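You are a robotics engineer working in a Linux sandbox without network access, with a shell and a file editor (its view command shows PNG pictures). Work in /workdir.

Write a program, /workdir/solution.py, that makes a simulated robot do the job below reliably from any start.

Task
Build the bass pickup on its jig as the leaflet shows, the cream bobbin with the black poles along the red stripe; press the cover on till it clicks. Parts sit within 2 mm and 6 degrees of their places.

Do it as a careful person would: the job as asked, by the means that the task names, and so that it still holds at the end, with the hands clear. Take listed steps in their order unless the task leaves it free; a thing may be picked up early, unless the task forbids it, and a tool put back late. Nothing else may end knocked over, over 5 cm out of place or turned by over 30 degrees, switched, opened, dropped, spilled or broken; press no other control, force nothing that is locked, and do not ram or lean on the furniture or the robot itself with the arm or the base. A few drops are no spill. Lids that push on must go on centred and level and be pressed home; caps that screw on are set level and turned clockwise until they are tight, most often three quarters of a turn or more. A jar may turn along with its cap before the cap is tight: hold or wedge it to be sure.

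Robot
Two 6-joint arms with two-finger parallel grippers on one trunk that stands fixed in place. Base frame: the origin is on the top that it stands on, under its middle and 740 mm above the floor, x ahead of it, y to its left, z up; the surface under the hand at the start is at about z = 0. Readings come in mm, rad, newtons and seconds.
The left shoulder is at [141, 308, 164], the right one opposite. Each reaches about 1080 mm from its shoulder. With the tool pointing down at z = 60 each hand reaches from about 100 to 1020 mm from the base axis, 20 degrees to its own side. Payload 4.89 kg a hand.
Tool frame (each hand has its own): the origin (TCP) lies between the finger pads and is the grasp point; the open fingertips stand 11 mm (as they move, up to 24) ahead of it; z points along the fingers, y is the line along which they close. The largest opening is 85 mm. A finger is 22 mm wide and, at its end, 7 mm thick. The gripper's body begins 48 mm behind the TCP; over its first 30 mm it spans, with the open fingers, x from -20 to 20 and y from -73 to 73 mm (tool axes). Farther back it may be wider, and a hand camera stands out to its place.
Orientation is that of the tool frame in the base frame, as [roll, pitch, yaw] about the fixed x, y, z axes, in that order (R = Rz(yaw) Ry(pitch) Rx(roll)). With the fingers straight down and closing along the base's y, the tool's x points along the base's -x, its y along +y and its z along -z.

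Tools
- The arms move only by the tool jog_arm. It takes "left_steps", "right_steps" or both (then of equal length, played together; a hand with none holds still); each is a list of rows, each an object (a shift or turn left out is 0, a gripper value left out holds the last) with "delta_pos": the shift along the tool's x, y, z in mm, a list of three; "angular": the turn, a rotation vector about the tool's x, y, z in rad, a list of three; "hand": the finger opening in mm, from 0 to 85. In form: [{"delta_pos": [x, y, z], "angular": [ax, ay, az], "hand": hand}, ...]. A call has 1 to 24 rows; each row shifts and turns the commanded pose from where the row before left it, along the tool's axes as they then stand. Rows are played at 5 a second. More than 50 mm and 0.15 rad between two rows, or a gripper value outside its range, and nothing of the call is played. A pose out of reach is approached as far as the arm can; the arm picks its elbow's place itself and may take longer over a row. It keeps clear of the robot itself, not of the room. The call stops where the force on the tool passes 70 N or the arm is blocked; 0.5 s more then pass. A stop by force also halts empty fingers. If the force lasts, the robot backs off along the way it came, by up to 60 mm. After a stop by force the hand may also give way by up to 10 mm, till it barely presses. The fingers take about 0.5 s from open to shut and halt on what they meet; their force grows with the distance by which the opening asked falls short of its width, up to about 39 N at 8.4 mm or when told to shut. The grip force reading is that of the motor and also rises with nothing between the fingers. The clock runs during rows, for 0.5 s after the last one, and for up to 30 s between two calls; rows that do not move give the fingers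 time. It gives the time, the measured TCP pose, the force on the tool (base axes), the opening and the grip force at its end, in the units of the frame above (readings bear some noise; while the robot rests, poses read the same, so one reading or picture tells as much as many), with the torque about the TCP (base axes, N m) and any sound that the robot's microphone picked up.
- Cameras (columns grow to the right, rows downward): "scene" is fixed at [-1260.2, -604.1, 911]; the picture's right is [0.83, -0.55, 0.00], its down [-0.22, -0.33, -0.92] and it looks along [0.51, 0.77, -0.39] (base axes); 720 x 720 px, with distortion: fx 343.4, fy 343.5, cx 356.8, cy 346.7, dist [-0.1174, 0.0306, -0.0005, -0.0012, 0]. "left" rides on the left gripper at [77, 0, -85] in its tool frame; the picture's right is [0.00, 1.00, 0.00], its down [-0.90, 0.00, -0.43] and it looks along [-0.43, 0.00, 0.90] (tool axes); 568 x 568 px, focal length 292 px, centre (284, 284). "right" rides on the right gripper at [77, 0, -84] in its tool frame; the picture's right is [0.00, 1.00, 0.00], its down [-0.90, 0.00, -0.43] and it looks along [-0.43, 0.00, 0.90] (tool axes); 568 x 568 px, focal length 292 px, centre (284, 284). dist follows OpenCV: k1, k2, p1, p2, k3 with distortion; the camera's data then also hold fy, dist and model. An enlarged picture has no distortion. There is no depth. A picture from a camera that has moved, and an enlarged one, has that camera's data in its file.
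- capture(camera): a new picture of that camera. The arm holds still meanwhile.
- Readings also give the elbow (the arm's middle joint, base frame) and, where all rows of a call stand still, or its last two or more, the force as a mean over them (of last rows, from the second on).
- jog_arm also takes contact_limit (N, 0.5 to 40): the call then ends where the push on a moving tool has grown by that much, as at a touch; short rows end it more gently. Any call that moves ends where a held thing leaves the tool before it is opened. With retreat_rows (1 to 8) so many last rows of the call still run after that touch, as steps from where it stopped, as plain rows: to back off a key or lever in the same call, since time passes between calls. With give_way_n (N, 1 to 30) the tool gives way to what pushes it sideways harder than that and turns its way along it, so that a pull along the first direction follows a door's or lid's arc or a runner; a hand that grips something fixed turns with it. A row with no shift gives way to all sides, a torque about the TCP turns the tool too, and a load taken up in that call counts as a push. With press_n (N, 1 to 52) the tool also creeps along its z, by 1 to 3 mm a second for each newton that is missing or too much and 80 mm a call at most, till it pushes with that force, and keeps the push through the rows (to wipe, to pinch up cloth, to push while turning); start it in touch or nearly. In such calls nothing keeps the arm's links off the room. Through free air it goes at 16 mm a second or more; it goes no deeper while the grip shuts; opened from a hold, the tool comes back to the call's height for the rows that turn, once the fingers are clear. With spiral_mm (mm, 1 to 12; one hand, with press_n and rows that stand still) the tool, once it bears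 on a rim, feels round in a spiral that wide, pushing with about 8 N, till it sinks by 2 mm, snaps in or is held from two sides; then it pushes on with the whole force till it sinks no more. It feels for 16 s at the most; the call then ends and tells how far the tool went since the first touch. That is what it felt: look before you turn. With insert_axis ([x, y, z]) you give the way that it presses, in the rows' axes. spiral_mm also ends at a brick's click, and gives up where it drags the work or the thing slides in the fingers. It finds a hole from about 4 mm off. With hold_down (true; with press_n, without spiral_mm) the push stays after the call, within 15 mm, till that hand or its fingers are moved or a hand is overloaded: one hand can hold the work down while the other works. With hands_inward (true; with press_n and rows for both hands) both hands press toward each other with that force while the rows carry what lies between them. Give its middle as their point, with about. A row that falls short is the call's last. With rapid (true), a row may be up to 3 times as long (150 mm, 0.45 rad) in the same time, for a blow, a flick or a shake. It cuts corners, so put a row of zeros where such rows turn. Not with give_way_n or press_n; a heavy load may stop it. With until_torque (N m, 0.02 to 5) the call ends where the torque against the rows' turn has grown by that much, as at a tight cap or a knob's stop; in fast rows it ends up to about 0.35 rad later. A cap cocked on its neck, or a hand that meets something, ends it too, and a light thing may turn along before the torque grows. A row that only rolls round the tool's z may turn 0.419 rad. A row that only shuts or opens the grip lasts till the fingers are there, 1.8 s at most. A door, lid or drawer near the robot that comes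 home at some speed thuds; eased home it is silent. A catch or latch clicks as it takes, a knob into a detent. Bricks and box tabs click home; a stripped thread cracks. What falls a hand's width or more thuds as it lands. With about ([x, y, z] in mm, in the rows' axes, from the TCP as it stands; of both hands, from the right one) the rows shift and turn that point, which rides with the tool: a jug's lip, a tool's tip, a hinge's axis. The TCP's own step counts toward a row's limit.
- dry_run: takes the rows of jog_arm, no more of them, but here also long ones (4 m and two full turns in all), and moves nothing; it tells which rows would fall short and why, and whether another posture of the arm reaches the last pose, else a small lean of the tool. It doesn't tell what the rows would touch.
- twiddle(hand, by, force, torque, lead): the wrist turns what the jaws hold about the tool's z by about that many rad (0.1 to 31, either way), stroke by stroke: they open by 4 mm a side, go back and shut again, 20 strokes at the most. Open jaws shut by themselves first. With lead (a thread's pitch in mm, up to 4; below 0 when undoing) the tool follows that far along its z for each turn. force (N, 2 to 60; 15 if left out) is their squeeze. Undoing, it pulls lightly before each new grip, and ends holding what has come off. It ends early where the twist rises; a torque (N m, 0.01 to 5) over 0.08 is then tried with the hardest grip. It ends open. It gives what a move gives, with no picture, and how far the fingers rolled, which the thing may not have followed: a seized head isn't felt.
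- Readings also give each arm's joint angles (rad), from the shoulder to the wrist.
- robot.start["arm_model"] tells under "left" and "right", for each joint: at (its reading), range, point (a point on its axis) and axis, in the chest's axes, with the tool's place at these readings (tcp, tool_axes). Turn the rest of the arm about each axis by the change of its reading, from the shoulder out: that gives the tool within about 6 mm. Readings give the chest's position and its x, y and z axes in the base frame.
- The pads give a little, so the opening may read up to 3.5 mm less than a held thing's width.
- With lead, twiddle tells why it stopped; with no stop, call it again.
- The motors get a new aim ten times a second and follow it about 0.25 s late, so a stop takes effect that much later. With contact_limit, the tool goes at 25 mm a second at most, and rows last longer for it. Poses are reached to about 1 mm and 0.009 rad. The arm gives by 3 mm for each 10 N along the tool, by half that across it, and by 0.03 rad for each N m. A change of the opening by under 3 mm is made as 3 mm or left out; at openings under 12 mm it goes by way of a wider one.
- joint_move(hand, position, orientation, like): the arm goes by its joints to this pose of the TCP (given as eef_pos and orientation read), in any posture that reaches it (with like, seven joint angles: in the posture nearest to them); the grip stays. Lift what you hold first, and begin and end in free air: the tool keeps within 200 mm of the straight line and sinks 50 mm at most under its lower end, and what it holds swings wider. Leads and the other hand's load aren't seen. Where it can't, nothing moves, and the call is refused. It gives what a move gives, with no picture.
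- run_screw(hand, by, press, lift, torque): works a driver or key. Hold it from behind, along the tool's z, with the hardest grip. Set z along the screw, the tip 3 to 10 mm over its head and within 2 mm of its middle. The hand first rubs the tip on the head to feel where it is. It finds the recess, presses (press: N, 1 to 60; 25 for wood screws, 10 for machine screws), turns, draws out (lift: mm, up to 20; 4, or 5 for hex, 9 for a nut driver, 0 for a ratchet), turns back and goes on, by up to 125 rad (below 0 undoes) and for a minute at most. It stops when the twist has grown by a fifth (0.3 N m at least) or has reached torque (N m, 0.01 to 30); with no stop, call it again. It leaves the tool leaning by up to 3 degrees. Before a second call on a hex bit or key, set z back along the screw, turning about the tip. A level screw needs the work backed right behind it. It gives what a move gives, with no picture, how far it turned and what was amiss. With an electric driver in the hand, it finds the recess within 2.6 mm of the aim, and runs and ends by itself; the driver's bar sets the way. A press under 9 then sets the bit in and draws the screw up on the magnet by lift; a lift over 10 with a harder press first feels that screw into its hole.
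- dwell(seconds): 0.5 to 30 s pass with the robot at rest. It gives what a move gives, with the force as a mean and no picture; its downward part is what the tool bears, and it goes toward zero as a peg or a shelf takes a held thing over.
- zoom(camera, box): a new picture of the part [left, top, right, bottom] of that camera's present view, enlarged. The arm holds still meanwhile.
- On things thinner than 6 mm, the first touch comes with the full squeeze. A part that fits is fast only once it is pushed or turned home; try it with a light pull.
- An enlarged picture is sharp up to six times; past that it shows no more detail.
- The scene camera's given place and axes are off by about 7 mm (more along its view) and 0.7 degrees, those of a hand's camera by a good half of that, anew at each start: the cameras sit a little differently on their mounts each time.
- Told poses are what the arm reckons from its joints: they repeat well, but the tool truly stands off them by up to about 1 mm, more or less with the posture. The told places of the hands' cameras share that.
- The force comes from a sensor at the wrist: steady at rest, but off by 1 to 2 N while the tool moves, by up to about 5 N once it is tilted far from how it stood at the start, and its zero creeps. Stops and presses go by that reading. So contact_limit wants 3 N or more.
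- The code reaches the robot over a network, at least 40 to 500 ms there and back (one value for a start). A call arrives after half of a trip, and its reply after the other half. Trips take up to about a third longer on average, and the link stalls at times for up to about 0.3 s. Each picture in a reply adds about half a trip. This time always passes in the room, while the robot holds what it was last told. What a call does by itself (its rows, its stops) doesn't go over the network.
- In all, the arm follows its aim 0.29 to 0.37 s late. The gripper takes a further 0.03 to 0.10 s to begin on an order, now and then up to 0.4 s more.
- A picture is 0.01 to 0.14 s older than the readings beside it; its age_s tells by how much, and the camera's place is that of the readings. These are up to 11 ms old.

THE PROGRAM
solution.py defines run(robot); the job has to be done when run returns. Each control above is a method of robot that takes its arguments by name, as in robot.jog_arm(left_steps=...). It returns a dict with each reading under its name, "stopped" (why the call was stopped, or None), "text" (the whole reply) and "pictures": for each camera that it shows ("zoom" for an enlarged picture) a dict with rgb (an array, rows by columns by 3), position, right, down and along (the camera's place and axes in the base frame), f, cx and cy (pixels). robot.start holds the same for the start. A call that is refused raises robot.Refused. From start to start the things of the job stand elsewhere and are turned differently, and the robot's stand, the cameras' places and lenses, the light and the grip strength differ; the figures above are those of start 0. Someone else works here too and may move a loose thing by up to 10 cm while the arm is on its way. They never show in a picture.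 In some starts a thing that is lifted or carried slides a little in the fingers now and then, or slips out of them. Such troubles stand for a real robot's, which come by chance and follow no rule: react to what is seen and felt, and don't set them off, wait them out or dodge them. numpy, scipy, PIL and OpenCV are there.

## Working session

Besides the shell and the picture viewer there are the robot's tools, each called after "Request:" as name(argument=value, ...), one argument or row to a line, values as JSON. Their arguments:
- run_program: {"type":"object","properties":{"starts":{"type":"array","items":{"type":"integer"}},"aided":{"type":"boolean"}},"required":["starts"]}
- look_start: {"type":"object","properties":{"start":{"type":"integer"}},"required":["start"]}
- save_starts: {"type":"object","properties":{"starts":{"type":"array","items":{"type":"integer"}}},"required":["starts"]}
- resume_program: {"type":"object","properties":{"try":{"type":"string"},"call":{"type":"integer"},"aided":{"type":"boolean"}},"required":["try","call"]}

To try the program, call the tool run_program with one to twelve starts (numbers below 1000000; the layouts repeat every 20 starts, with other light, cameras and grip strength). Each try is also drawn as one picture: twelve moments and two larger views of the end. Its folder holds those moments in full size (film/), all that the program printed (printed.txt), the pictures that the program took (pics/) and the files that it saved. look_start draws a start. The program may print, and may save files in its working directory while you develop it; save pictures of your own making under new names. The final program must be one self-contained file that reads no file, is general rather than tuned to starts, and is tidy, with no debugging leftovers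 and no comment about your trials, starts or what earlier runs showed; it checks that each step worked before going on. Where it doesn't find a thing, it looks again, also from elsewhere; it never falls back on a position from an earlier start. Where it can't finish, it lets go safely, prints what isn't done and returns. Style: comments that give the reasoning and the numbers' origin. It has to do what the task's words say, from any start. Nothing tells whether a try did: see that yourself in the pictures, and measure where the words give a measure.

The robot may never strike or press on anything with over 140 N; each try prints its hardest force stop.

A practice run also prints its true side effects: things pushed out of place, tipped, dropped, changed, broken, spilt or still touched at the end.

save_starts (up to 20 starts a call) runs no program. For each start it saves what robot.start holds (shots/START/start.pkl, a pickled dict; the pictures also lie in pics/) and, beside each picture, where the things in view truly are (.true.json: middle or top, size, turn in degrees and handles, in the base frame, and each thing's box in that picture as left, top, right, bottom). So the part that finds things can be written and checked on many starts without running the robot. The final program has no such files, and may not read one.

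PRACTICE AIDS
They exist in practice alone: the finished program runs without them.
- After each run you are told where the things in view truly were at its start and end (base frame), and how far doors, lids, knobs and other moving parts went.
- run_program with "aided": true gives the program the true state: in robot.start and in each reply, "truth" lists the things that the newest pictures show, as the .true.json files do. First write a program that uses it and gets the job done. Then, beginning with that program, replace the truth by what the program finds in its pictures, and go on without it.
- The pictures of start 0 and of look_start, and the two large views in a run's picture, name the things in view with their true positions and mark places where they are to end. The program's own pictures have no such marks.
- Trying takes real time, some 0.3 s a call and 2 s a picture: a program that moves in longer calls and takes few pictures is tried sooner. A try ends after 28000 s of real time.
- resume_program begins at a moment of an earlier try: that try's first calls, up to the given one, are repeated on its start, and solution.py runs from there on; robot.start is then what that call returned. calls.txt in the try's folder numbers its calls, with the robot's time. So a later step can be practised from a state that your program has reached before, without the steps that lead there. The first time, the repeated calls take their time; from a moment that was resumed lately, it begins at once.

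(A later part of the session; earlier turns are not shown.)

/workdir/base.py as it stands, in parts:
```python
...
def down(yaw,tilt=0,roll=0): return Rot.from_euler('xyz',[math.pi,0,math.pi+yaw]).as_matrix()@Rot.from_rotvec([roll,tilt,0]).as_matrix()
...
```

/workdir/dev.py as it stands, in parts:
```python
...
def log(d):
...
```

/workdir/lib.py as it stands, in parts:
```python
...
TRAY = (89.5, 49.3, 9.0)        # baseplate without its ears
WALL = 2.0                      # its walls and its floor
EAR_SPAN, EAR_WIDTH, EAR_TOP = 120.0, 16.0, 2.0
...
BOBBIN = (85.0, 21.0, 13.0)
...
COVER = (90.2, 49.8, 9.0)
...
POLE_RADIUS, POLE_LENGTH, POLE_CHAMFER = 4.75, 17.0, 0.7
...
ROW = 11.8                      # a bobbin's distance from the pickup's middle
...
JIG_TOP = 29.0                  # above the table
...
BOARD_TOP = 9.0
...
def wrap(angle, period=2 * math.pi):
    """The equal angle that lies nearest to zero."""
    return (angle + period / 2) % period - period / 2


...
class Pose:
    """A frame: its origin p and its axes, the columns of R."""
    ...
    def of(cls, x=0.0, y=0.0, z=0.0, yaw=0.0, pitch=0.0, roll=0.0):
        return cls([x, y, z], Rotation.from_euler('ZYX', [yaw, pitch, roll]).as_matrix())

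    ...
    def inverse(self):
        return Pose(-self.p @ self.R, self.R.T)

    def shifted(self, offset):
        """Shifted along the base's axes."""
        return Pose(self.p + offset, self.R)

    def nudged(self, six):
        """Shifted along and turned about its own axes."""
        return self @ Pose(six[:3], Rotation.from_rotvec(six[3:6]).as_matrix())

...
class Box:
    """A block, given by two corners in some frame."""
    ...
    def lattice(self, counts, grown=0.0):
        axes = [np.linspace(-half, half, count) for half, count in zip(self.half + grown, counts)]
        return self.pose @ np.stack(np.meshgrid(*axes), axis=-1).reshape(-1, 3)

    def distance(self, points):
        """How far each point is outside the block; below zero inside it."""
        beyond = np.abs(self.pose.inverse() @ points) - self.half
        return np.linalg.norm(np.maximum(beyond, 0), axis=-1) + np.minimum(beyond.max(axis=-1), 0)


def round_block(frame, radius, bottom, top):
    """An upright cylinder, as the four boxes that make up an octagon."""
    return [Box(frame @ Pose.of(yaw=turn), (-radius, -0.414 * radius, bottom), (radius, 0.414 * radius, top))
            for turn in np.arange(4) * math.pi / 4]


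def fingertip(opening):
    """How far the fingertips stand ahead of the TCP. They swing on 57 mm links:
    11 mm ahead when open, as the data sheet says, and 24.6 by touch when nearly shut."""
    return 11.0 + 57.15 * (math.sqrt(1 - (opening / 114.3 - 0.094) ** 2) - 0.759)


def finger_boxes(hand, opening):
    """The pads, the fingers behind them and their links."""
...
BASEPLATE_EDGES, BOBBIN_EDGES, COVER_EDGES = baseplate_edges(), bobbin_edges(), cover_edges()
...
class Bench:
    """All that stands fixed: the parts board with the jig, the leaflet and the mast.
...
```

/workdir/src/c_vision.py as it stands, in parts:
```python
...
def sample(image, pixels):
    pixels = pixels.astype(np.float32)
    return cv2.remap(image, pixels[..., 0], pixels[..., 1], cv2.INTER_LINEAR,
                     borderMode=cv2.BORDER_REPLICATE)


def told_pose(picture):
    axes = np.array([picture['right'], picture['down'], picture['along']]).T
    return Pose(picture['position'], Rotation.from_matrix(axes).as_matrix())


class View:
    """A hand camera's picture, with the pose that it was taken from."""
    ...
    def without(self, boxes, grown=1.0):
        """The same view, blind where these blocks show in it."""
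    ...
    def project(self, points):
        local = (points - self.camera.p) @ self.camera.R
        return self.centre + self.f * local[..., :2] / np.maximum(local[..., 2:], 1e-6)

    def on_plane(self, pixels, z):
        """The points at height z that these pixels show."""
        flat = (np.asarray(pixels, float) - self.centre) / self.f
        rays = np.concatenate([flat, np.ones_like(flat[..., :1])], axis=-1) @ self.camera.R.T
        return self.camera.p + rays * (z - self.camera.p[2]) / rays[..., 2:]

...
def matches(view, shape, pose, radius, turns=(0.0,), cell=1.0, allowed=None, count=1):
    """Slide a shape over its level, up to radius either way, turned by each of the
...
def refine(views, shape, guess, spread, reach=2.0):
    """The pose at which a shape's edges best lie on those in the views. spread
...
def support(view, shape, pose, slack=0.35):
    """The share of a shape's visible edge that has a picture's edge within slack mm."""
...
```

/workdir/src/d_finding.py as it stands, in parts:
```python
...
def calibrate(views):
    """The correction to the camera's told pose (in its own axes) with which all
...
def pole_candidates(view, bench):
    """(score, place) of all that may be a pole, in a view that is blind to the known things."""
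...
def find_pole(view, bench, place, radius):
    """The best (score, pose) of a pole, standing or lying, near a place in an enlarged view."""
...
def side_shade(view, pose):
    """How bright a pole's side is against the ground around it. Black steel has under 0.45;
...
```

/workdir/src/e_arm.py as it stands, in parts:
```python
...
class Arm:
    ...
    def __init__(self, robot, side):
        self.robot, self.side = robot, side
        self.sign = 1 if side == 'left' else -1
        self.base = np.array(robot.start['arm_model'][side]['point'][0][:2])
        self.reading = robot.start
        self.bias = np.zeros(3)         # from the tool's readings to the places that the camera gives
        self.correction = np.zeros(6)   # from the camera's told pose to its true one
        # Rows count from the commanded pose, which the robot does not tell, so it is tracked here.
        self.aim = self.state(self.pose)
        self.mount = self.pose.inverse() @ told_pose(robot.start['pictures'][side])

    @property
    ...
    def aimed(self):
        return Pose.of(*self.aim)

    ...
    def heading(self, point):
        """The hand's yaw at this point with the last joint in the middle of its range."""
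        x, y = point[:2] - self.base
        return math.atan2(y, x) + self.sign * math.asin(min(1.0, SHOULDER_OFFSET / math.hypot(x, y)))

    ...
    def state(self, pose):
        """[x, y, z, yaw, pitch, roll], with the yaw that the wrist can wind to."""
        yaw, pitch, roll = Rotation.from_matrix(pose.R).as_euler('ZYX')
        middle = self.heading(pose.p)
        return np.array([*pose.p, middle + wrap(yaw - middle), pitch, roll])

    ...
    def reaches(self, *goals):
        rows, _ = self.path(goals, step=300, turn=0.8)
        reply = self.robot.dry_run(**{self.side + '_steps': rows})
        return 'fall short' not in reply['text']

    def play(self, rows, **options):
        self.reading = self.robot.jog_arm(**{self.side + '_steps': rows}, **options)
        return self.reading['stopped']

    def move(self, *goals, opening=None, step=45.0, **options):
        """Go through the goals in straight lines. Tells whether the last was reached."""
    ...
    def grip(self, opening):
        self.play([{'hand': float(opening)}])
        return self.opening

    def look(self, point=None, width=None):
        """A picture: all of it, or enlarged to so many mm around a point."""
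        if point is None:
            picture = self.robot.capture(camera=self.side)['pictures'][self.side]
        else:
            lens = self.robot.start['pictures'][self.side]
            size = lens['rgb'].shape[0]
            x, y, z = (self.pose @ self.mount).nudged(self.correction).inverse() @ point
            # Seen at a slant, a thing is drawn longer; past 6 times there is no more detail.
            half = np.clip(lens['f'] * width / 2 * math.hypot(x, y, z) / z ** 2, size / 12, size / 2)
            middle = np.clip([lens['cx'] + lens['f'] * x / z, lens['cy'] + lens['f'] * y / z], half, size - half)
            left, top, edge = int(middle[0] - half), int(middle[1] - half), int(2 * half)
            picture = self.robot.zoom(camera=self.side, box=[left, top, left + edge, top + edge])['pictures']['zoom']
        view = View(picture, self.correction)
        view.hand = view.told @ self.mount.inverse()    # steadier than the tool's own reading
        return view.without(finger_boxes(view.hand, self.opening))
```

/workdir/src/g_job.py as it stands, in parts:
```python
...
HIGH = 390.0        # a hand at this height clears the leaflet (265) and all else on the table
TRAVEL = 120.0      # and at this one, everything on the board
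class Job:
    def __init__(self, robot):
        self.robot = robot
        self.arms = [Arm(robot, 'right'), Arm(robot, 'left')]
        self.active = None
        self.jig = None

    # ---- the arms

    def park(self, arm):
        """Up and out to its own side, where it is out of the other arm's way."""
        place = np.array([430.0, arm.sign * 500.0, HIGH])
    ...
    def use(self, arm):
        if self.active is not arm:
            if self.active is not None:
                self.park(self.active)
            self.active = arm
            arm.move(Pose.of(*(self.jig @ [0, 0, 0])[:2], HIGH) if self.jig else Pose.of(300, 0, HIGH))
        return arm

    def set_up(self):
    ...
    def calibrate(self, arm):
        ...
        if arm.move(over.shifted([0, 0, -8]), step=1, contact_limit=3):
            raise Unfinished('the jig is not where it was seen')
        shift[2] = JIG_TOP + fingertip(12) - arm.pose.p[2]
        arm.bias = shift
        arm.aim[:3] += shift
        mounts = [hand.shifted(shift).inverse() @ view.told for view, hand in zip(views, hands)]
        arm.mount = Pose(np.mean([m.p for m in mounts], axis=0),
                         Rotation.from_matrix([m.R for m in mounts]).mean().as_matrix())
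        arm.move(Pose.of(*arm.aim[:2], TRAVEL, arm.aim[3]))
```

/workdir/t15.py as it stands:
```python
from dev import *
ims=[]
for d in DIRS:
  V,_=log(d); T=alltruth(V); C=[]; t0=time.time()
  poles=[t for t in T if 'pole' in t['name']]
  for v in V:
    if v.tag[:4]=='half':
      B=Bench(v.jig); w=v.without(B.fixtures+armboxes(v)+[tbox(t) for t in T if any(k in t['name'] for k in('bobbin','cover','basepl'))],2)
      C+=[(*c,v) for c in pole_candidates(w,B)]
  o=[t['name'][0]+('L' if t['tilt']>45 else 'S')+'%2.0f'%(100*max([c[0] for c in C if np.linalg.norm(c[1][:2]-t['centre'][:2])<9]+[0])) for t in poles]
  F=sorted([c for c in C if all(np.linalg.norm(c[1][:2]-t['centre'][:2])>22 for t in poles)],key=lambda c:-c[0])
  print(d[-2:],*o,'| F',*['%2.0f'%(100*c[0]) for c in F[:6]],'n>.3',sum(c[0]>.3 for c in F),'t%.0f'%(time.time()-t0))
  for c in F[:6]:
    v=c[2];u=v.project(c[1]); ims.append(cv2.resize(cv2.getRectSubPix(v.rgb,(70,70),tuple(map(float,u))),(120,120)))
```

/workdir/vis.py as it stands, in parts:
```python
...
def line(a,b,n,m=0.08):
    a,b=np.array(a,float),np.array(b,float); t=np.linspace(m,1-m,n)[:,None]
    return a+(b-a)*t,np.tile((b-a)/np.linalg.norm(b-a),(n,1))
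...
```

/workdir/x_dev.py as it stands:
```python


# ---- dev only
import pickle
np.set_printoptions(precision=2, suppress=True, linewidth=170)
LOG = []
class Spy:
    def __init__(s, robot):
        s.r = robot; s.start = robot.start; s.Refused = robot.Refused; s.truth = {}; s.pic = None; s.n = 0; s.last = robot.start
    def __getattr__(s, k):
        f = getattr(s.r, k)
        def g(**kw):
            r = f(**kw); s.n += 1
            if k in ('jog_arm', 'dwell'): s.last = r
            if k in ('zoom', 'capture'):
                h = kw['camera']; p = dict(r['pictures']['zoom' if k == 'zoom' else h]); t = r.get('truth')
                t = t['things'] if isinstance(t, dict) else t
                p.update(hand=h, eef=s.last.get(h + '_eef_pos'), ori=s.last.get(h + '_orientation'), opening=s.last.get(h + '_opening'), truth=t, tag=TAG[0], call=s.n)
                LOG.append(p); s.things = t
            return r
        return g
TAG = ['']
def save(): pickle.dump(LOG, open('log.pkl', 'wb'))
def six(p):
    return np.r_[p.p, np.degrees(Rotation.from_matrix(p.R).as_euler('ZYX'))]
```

View /workdir/m1.png

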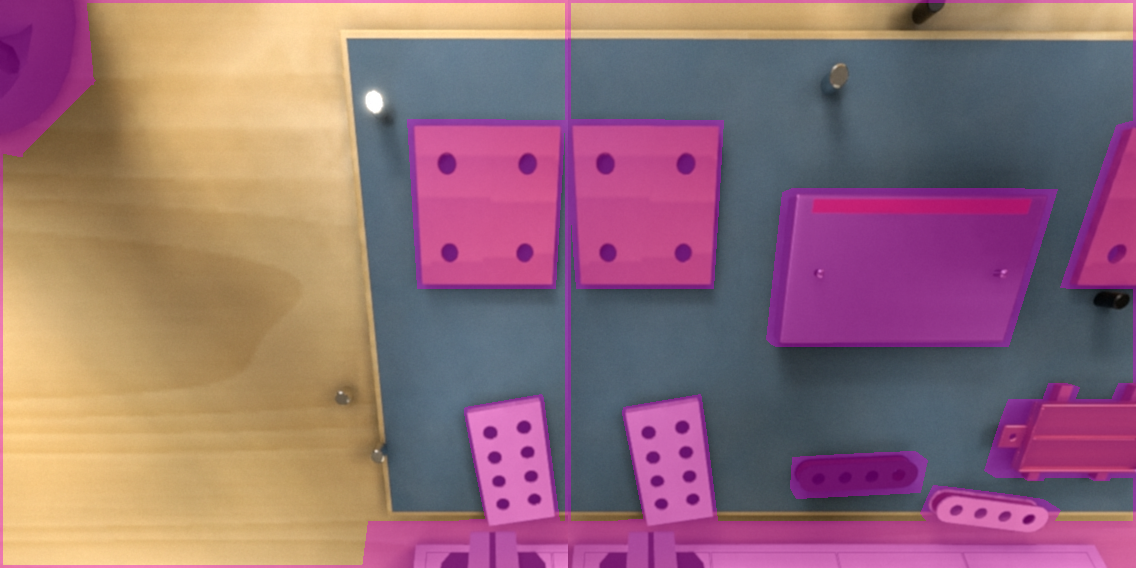

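```bash
cd /workdir
cat > src/d_things.py <<'E'


# ------------------------------------------------------------ loose things

class Kind:
    def __init__(self, name, count, size, edges=None, depth=0.0):
        self.name, self.count, self.size, self.edges = name, count, size, edges
        self.depth = depth      # how far down from its top the fingers take it


BASEPLATE = Kind('baseplate', 1, TRAY, BASEPLATE_EDGES, 7.0)
COIL = Kind('bobbin', 2, BOBBIN, BOBBIN_EDGES, 4.5)
LID = Kind('cover', 1, COVER, COVER_EDGES, 6.0)
POLE = Kind('pole', 8, (2 * POLE_RADIUS, 2 * POLE_RADIUS, POLE_LENGTH), pole_edges, 7.0)


class Thing:
    def __init__(self, kind, pose):
        self.kind, self.pose = kind, pose
        self.shades = []        # from each look: above 0 speaks for a light colour, below for black

    @property
    def light(self):
        return np.median(self.shades) > 0 if self.shades else None

    @property
    def lying(self):
        return self.kind is POLE and abs(self.pose.R[2, 2]) < 0.7

    def boxes(self, pose=None):
        pose = pose or self.pose
        half = np.array(self.kind.size) / 2
        if self.kind is POLE:
            return [Box(pose, -half, half)]
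        boxes = [Box(pose, half * [-1, -1, 0], half * [1, 1, 2])]
        if self.kind is BASEPLATE:
            boxes.append(Box(pose, (-EAR_SPAN / 2, -EAR_WIDTH / 2, 0), (EAR_SPAN / 2, EAR_WIDTH / 2, EAR_TOP)))
        return boxes

    def note_shade(self, view):
        if self.kind is POLE:
            shade = side_shade(view, self.pose)
            if shade is not None:
                self.shades.append(math.log(shade / 0.53))
        elif self.kind is COIL:
            between = self.pose @ np.array([[[x, y, BOBBIN[2]] for x in (-19, 0, 19) for y in (-6, 0, 6)]])
            self.shades.append(math.log(np.median(sample(view.rgb.mean(axis=-1), view.project(between))) / 100))
E
cat >> src/d_finding.py <<'E'


def flat_candidates(view, kind):
    """(score, pose) of the likeliest places for a flat part in a wide view."""
    middle = view.on_plane(np.array([0.5, 0.35]) * len(view.open), BOARD_TOP)
    allowed = None
    if kind is BASEPLATE:
        # Its straight edges could be anything's, but brass is yellower than any wood:
        # green over blue is 0.5 or more in tone, the table's and the holders' under 0.46.
        yellow = cv2.blur(view.tone[..., 1] - view.tone[..., 2], (9, 9))
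        limit = np.percentile(yellow[view.open > 0], 90) + 0.1

        def allowed(places):
            return sample(yellow, view.project(places)) > limit
    return matches(view, kind.edges, Pose.of(*middle), 1.1 * view.camera.p[2], np.arange(36) * math.pi / 36,
                   cell=2.0, allowed=allowed, count=3)


def find_flat(view, kind, guess, radius, turn):
    """The best (support, pose) of a flat part near a guess, in an enlarged view. It may
    lie on any level from the table to the jig, or aslant across the board's edge."""
    turns = np.arange(-turn, turn + 0.01, 0.035)
    rough = []
    for rise in (0, -9, 9, -4.5, 4.5):
        z = guess.p[2] + rise
        if z > -2:
            start = Pose(view.on_plane(view.project(guess.p), z), guess.R)
            rough += matches(view, kind.edges, start, radius, turns)
    best = (0.0, guess)
    for _, pose in sorted(rough, key=lambda found: -found[0])[:2]:
        for reach in (3.0, 1.0):
            pose = refine([view], kind.edges, pose, [3, 3, 5, 0.1, 0.1, 0.05], reach)
        best = max(best, (support(view, kind.edges, pose), pose), key=lambda found: found[0])
    return best
E
cat > src/f_grasps.py <<'E'


# ------------------------------------------------------------------ grasps

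def hand_points(opening):
    """Points all over the gripper, in its frame, and the room that each should have."""
    hand, points, room = Pose.of(), [], []
    # The pads go right down beside things; farther up the model is rougher.
    parts = [(box, (0.7, 2.0, 3.0, 5.0)[i % 4], (3, 5, 10, 14)[i % 4])
             for i, box in enumerate(finger_boxes(hand, opening))]
    parts += [(box, 6.0, 20) for box in (*round_block(hand, 42, 72, 260),         # body and wrist
                                         Box(hand, (-98, -20, 64), (-40, 20, 125)))]    # camera and its stalk
    for box, needed, spacing in parts:
        points.append(box.lattice(np.ceil(2 * box.half / spacing).astype(int) + 1))
        room.append(np.full(len(points[-1]), needed))
    return np.vstack(points), np.concatenate(room)


def clearance(hands, opening, obstacles):
    """The least room to spare around the gripper at these poses; below zero it is too tight."""
    points, room = hand_points(opening)
    spare = 20.0
    for hand in hands:
        placed, middle = hand @ points, hand @ [0, 0, 110]
        for box in obstacles:
            if box.distance(middle) < 190:
                spare = min(spare, (box.distance(placed) - room).min())
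    return spare


class Grasp:
    """A way to take a thing: the hand's pose in its frame, and how wide to open.
    The cost says how much less it is liked than the plainest one."""

    def __init__(self, tips, width, gap, cost):
        self.hand = tips @ Pose.of(z=fingertip(width))
        self.width, self.opening, self.cost = width, width + 2 * gap, cost


def grasps_of(thing):
    """All grasps worth trying; tips is the middle of the fingertips' edges."""
    kind = thing.kind
    for gap, tight in ((5.0, 0), (3.0, 2)):
        if kind is not POLE:
            for along in (0, -8, 8, -16, 16, -24, 24):
                for yaw in (0, math.pi):
                    tips = Pose.of(along, 0, kind.size[2] - kind.depth, yaw)
                    yield Grasp(tips, kind.size[1], gap, tight + abs(along) / 4)
        elif not thing.lying:
            # Near the mast or its own foot the hand has to lean. The pole is then taken
            # near the pads' lower corner, which leaves as much of it free as upright.
            for lean in (0, 0.26, -0.26, 0.44, -0.44, 0.6, -0.6):
                for yaw in np.arange(16) * math.pi / 8:
                    for depth in (kind.depth, kind.depth - 1.5):
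                        tips = Pose.of(z=POLE_LENGTH / 2 - depth + 1.5 * abs(lean), yaw=yaw, pitch=lean)
                        yield Grasp(tips @ Pose.of(x=-6 * np.sign(lean)), kind.size[1], gap,
                                    tight + 12 * abs(lean) + 2 * (kind.depth - depth))
E
python3 - <<'E'
s=open('/workdir/src/g_job.py').read()
s=s.replace('''        self.jig = None

''','''        self.jig = None
        self.bench = None
        self.loose = []         # the things that lie about, as last seen
        self.built = []         # those that are in the pickup

''',1)
s=s.replace('''        arm.move(Pose.of(*arm.aim[:2], TRAVEL, arm.aim[3]))
''','''        arm.move(Pose.of(*arm.aim[:2], TRAVEL, arm.aim[3]))
        self.jig, self.bench = arm.jig, Bench(arm.jig)

    def travel(self, arm, goal, height=TRAVEL, **options):
        """Up, across at a safe height, and down. Near the mast the hand does not turn:
        it goes in and out in a straight line."""
        def outside(pose):
            reach = np.linalg.norm(pose.p[:2])
            place = pose.p[:2] * max(1, 200 / reach) if pose.p[0] > 60 else [max(pose.p[0], 200), pose.p[1]]
            return Pose([*place, max(pose.p[2], height)], pose.R)

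        here = arm.aimed
        way = [Pose([*pose.p[:2], max(pose.p[2], height)], pose.R) for pose in (here, goal)]
        if min(np.linalg.norm(pose.p[:2]) for pose in way) < 200:
            way[1:1] = [outside(here), outside(goal)]
        return way + [goal]

    # ---- knowing where things are

    def obstacles(self, but=None):
        things = [thing for thing in self.loose + self.built if thing is not but]
        return (self.bench.fixtures + [box for thing in things for box in thing.boxes()]
                + [box for arm in self.arms for box in arm.boxes()])

    def missing(self, kind):
        return kind.count - sum(thing.kind is kind for thing in self.loose + self.built)

    def is_new(self, place):
        return all(box.distance(place) > 3 for thing in self.loose + self.built for box in thing.boxes())

    def scan(self, arm, poles=True):
        """Look for all that is missing from where the hand is."""
        wide = arm.look()
        for kind in (LID, BASEPLATE, COIL):
            if not self.missing(kind):
                continue
            known = [box for thing in self.loose + self.built if thing.kind is not POLE for box in thing.boxes()]
            for score, pose in flat_candidates(wide.without(known + [self.bench.leaflet]), kind):
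                if score > 0.35 and self.missing(kind) and self.is_new(pose @ [0, 0, 5]):
                    view = arm.look(pose.p, 150)
                    share, pose = find_flat(view, kind, pose, 8, 0.07)
                    print(kind.name, '%.2f %.2f' % (score, share), six(pose))
                    if share > 0.6:
                        self.loose.append(Thing(kind, pose))
                        self.loose[-1].note_shade(view)
        if not (poles and self.missing(POLE)):
            return
        candidates = []
        for side in (0.29, 0.71):
            middle = wide.on_plane(np.array([side, 0.29]) * len(wide.open), 0)
            view = arm.zoom(side, 0.29, 0.58).without(self.obstacles(), 2.0)
            candidates += pole_candidates(view, self.bench)
        tried = []
        for score, place in sorted(candidates, key=lambda found: -found[0]):
            if not self.missing(POLE) or any(np.linalg.norm(place - old) < 15 for old in tried):
                continue
            tried.append(place)
            view = arm.look(place, 60).without(self.obstacles())
            sure, pose = find_pole(view, self.bench, place, 8)
            print('pole %.2f %.2f' % (score, sure), six(pose), side_shade(view, pose))
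            if sure > 0.4 and self.is_new(pose.p):
                self.loose.append(Thing(POLE, pose))
                self.loose[-1].note_shade(view)

    def survey(self, arm):
        x, y = self.jig.p[:2]
        for station in (Pose.of(x + 60, y + arm.sign * 150, 260), Pose.of(215, arm.sign * 180, 260, pitch=0.44)):
            self.use(arm).move(*self.travel(arm, station), opening=0)
            self.scan(arm)

    def see_again(self, arm, thing):
        """Renew a thing's pose from where the hand is. False if it is not near its last place."""
        others = self.obstacles(but=thing)
        if thing.kind is POLE:
            view = arm.look(thing.pose.p, 70)
            score, pose = find_pole(view, self.bench, thing.pose.p, 18)
            seen = score > 0.4
        else:
            view = arm.look(thing.pose @ [0, 0, 8], 140)
            score, pose = find_flat(view, thing.kind, thing.pose, 12, 0.14)
            seen = score > 0.6
        print(' again', thing.kind.name, '%.2f' % score, six(pose), six(pose) - six(thing.pose))
        if seen:
            thing.pose = pose
            thing.note_shade(view)
        return seen

    # ---- picking up

    def plan_grasp(self, thing, grasps):
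        """The best (arm, grasp) that is clear of everything and within reach."""
        obstacles = self.obstacles(but=thing) + [self.bench.board, self.bench.table]
        options = []
        for grasp in grasps:
            hand = thing.pose @ grasp.hand
            for arm in self.arms:
                wound = abs(wrap(hand.yaw - arm.heading(hand.p)))
                across = max(0, -arm.sign * hand.p[1] - 150) / 25
                if wound < 2.8:
                    options.append((grasp.cost + 0.3 * wound + across + 4 * (arm is not self.active), arm, grasp))
        spares, ranked = {}, []
        for cost, arm, grasp in sorted(options, key=lambda option: option[0]):
            hand = thing.pose @ grasp.hand
            if grasp not in spares:
                spares[grasp] = min(clearance([hand, hand @ Pose.of(z=25), hand @ Pose.of(z=60)], grasp.opening, obstacles),
                                    clearance([hand], grasp.width, obstacles))
            if spares[grasp] > 0 and arm.reaches(*self.travel(arm, hand @ Pose.of(z=60)), hand):
                return arm, grasp
        return None

    def pick(self, thing):
        arm, grasp = self.plan_grasp(thing, grasps_of(thing))
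        self.use(arm)
        print('grasp', arm.side, six(thing.pose @ grasp.hand), grasp.cost)
        arm.move(*self.travel(arm, thing.pose @ grasp.hand @ Pose.of(z=60)), opening=grasp.opening)
        self.see_again(arm, thing)
        arm.move(thing.pose @ grasp.hand @ Pose.of(z=22))
        self.see_again(arm, thing)
        hand = thing.pose @ grasp.hand
        arm.move(hand @ Pose.of(z=12))
        print('down', arm.move(hand, step=4, contact_limit=6), six(hand.inverse() @ arm.pose))
        print('grip', arm.grip(0))
        held = arm.pose.inverse() @ thing.pose
        arm.move(hand.shifted([0, 0, 62 - thing.pose.p[2]]), step=20)
        return arm, held
''')
open('/workdir/src/g_job.py','w').write(s)
s=open('/workdir/src/e_arm.py').read()
a=s.index('    def look(')
s=s[:a]+'''    def view_of(self, picture):
        view = View(picture, self.correction)
        view.hand = view.told @ self.mount.inverse()    # steadier than the tool's own reading
        return view.without(finger_boxes(view.hand, self.opening))

    def zoom(self, across, down, share):
        """An enlarged picture; its middle and its size are given as shares of the whole one."""
        size = len(self.lens['rgb'])
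        edge = int(size * np.clip(share, 1 / 6, 1))     # past six times there is no more detail
        left, top = (int(np.clip(at * size - edge / 2, 0, size - edge)) for at in (across, down))
        return self.view_of(self.robot.zoom(camera=self.side, box=[left, top, left + edge, top + edge])['pictures']['zoom'])

    def look(self, point=None, width=None):
        """A picture: all of it, or enlarged to so many mm around a point."""
        if point is None:
            return self.view_of(self.robot.capture(camera=self.side)['pictures'][self.side])
        x, y, z = (self.pose @ self.mount).nudged(self.correction).inverse() @ point
        f, cx, cy = (self.lens[key] / len(self.lens['rgb']) for key in ('f', 'cx', 'cy'))
        # Off the picture's middle a thing is drawn longer.
        return self.zoom(cx + f * x / z, cy + f * y / z, f * width * math.hypot(x, y, z) / z ** 2)
'''
s=s.replace('''        self.mount = self.pose.inverse() @ told_pose(robot.start['pictures'][side])
''','''        self.lens = robot.start['pictures'][side]
        self.mount = self.pose.inverse() @ told_pose(self.lens)
''')
open('/workdir/src/e_arm.py','w').write(s)
E
cat >> x_dev.py <<'E'
def info(job):
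    LOG.append(dict(tag='info', cal={a.side: dict(correction=a.correction, jig=(a.jig.p, a.jig.R), mount=(a.mount.p, a.mount.R), bias=a.bias) for a in job.arms if hasattr(a, 'jig')})); save()
def say(r, h):
    print('   ', r['clock'], r[h+'_eef_pos'], r[h+'_force'], r[h+'_opening'], r['stopped'], [l for l in r['text'].split('\n') if not any(l.startswith(k) for k in ('left', 'right', 'clock', 'chest', 'head pan', 'stopped'))])
def tr(robot, *names):
    for t in robot.things or []:
        if any(n in t['name'] for n in names): print('    truth', t['name'], t['centre'], t['yaw'], t['tilt'], t['foot_top_z'])
E
cat > x_e1.py <<'E'
def run(robot):
    robot = Spy(robot)
    job = Job(robot); job.set_up()
    try:
        arm = job.arms[0]; job.calibrate(arm)
        arm.move(Pose.of(job.jig.p[0] + 60, job.jig.p[1], HIGH), opening=0); job.scan(arm, poles=False)
        job.survey(arm)
        print([(t.kind.name, t.light) for t in job.loose])
        def place(thing, seat, entry):
            TAG[0] = 'pick'
            arm, held = job.pick(thing)
            TAG[0] = 'held'
            v = arm.look(arm.pose @ held @ [0, 0, 8], 130)
            p = refine([v], thing.kind.edges, v.hand @ held, [2, 2, 1, .01, .03, .03], 2.0); h1 = v.hand.inverse() @ p
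            print('held', six(held), six(h1), support(v, thing.kind.edges, p))
            held = h1
            seat = min((seat, seat @ Pose.of(yaw=math.pi)), key=lambda s: abs(wrap((s @ held.inverse()).yaw - arm.heading(s.p))))
            goal = seat @ held.inverse()
            arm.move(*job.travel(arm, goal.shifted([0, 0, entry + 4]), height=arm.aim[2]))
            v = arm.look(arm.pose @ held @ [0, 0, 8], 130)
            p = refine([v], thing.kind.edges, v.hand @ held, [2, 2, 1, .01, .03, .03], 1.0); held = v.hand.inverse() @ p
            print('held', six(held), 'off', six(seat.inverse() @ p))
            arm.move(arm.aimed.shifted((seat.p - p.p) * [1, 1, 0]))
            print('off', six(seat.inverse() @ arm.pose @ held))
            arm.move(arm.aimed.shifted([0, 0, -entry - 6]), step=1.5, contact_limit=4); say(arm.reading, arm.side)
            print('off', six(seat.inverse() @ arm.pose @ held))
            if (seat.inverse() @ arm.pose @ held).p[2] > 1:
                arm.play([{}] * 3, press_n=10, spiral_mm=3); say(arm.reading, arm.side); arm.aim = arm.state(arm.pose)
                print('off', six(seat.inverse() @ arm.pose @ held))
            arm.look(seat @ [0, 0, 8], 130); tr(robot, thing.kind.name)
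            arm.grip(thing.kind.size[1] + 8); arm.move(arm.aimed.shifted([0, 0, 30]))
            TAG[0] = 'set'
            v = arm.look(seat @ [0, 0, 8], 140); tr(robot, thing.kind.name)
            sc, thing.pose = find_flat(v, thing.kind, seat, 3, .035); print('set', sc, six(job.jig.inverse() @ thing.pose))
            job.loose.remove(thing); job.built.append(thing)
        get = lambda k, l=None: [t for t in job.loose if t.kind is k and (l is None or t.light == l)][0]
        bp = get(BASEPLATE); place(bp, job.jig, 8)
        base = Pose.of(*bp.pose.p[:2], JIG_TOP, job.jig.yaw + wrap(bp.pose.yaw - job.jig.yaw, math.pi))
        place(get(COIL, True), base @ Pose.of(0, -ROW, WALL), 7)
        place(get(COIL, False), base @ Pose.of(0, ROW, WALL), 7)
    finally:
        info(job)
E
./build.sh x_dev.py x_e1.py
```

```text
(no output)
```

Request:
run_program(
  starts=[26],
  aided=true,
)

```text
start 26: the program ran to its end; ended at 157 s after 106 calls; force stops 0; side effects: none; picture: runs/011_start26/film.png
truly, at the start (base frame, mm): brass baseplate middle [410.0, 125.0, 22.0], turned -90.0 degrees; cream wound bobbin middle [390.0, -30.0, 16.0], turned -93.0 degrees; black wound bobbin middle [467.0, -79.0, 16.0], turned 71.0 degrees; silver pole piece middle [443.0, -295.0, 9.0], turned -53.0 degrees; pickup cover middle [441.0, -177.0, 14.0], turned 24.0 degrees; leaflet middle [610.0, -36.0, 133.0], turned -89.0 degrees; drum key middle [829.0, 299.0, 66.0], turned -70.0 degrees; drum tension gauge middle [860.0, 160.0, 112.0], turned -90.0 degrees; board wiper middle [850.0, -100.0, 75.0], turned -10.0 degrees; blue parts board middle [335.0, -30.0, 9.0], turned -90.0 degrees; pickup jig middle [305.0, -30.0, 23.0], turned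 -90.0 degrees
truly, at the end (base frame, mm): brass baseplate middle [326.0, -34.0, 34.0], turned -92.0 degrees; cream wound bobbin middle [362.0, -31.0, 16.0], turned -93.0 degrees; black pole piece middle [185.0, 242.0, 9.0], turned 9.0 degrees; black pole piece middle [338.0, 80.0, 18.0], turned 40.0 degrees; black wound bobbin middle [315.0, -34.0, 39.0], turned 88.0 degrees; silver pole piece middle [210.0, 44.0, 18.0], turned -122.0 degrees; silver pole piece middle [227.0, 71.0, 18.0], turned 42.0 degrees; pickup cover middle [441.0, -177.0, 14.0], turned 24.0 degrees; pickup jig middle [303.0, -35.0, 23.0], turned -92.0 degrees; blue parts board middle [335.0, -30.0, 9.0], turned -90.0 degrees; leaflet middle [610.0, -36.0, 133.0], turned -89.0 degrees
  0.43] [0.74 0.09 0.97 0.03 0.19 1.04]
 again bobbin 0.98 [389.69 -29.     9.32  86.94   0.1   -0.14] [ 0.51  0.14 -0.29 -0.01 -0.3  -0.56]
down True [ 0.4   0.56 -0.09  0.24  0.18  0.17]
grip 20.8
held [ -0.29  -0.65 -32.95  -0.24  -0.18  -0.17] [ -0.89  -0.06 -32.9   -0.29  -0.15  -0.09] 0.9142857142857143
held [ -1.31  -0.48 -32.56   0.04   0.76  -0.08] off [ 0.08 -2.61 31.43  0.53  0.99  0.18]
off [ 0.39 -0.97 31.32  0.49  0.99  0.01]
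    107.2 [290.3, -33.9, 81.8] [0.0, -1.1, 1.0] 0.0 None []
off [-0.45 -0.1  18.72  0.49  0.99  0.01]
    126.3 [293.8, -36.4, 55.9] [1.5, 3.8, 7.3] 0.0 None ['the right tool went since the first touch: [3.1, -2.9, 0.1]']
off [-2.65 -3.9  -7.19  1.    0.76 -0.29]
    truth cream wound bobbin [362.0, -31.0, 16.0] -93.0 0 [9.0, 22.0]
    truth black wound bobbin [467.0, -79.0, 16.0] 71.0 0 [9.0, 22.0]
    truth cream wound bobbin [362.0, -31.0, 16.0] -93.0 0 [9.0, 22.0]
    truth black wound bobbin [467.0, -79.0, 16.0] 71.0 0 [9.0, 22.0]
set 0.5463917525773195 [ -4.28 -17.63  -7.   177.27  -3.49   0.26]
grasp right [463.55 -86.09  40.37  71.08   0.25   1.1 ] 2.0
 again bobbin 0.98 [466.32 -77.44   8.42  71.18  -0.07   0.78] [ 0.82  1.01  1.12  0.1  -0.32 -0.32]
 again bobbin 0.98 [467.34 -77.34   7.9   71.13  -0.52  -0.36] [ 1.02  0.1  -0.53 -0.04 -0.45 -1.14]
down True [ 0.68 -0.1   0.3  -0.05 -0.11 -0.08]
grip 20.8
held [  7.28   0.06 -33.46   0.05   0.11   0.08] [  7.05   0.06 -32.99   0.15  -0.26   0.22] 0.9272727272727272
held [  7.35  -0.04 -33.36  -0.02  -0.35   0.2 ] off [ 0.45 -0.35 10.66  0.06  0.12  0.18]
off [ 0.3  -0.45 10.55  0.03  0.17  0.11]
    144.5 [314.2, -42.8, 70.0] [-0.4, -0.5, 0.8] 20.8 stopped in row 6 (right hand): the force on the tool changed by as much as was asked; the commanded pose now lies on the row's line, as far along as the tool got []
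off [ 0.3  -0.45  6.05  0.03  0.17  0.11]
    154.8 [313.8, -40.1, 63.5] [-0.3, -0.7, 1.3] 20.8 stopped in row 3 (right hand): it sank and bears again, or is held from two sides; the commanded pose is now the measured one ['the right tool went since the first touch: [-0.6, 2.7, -6.1]']
off [ 2.88 -0.02 -0.47  0.6   0.34 -0.18]
    truth cream wound bobbin [362.0, -31.0, 16.0] -93.0 0 [9.0, 22.0]
    truth black wound bobbin [314.0, -34.0, 39.0] 88.0 0 [32.0, 45.0]
    truth cream wound bobbin [362.0, -31.0, 16.0] -93.0 0 [9.0, 22.0]
    truth black wound bobbin [315.0, -34.0, 39.0] 88.0 0 [32.0, 45.0]
set 0.975 [  3.08   9.6    2.32 177.67  -0.39   0.39]
```

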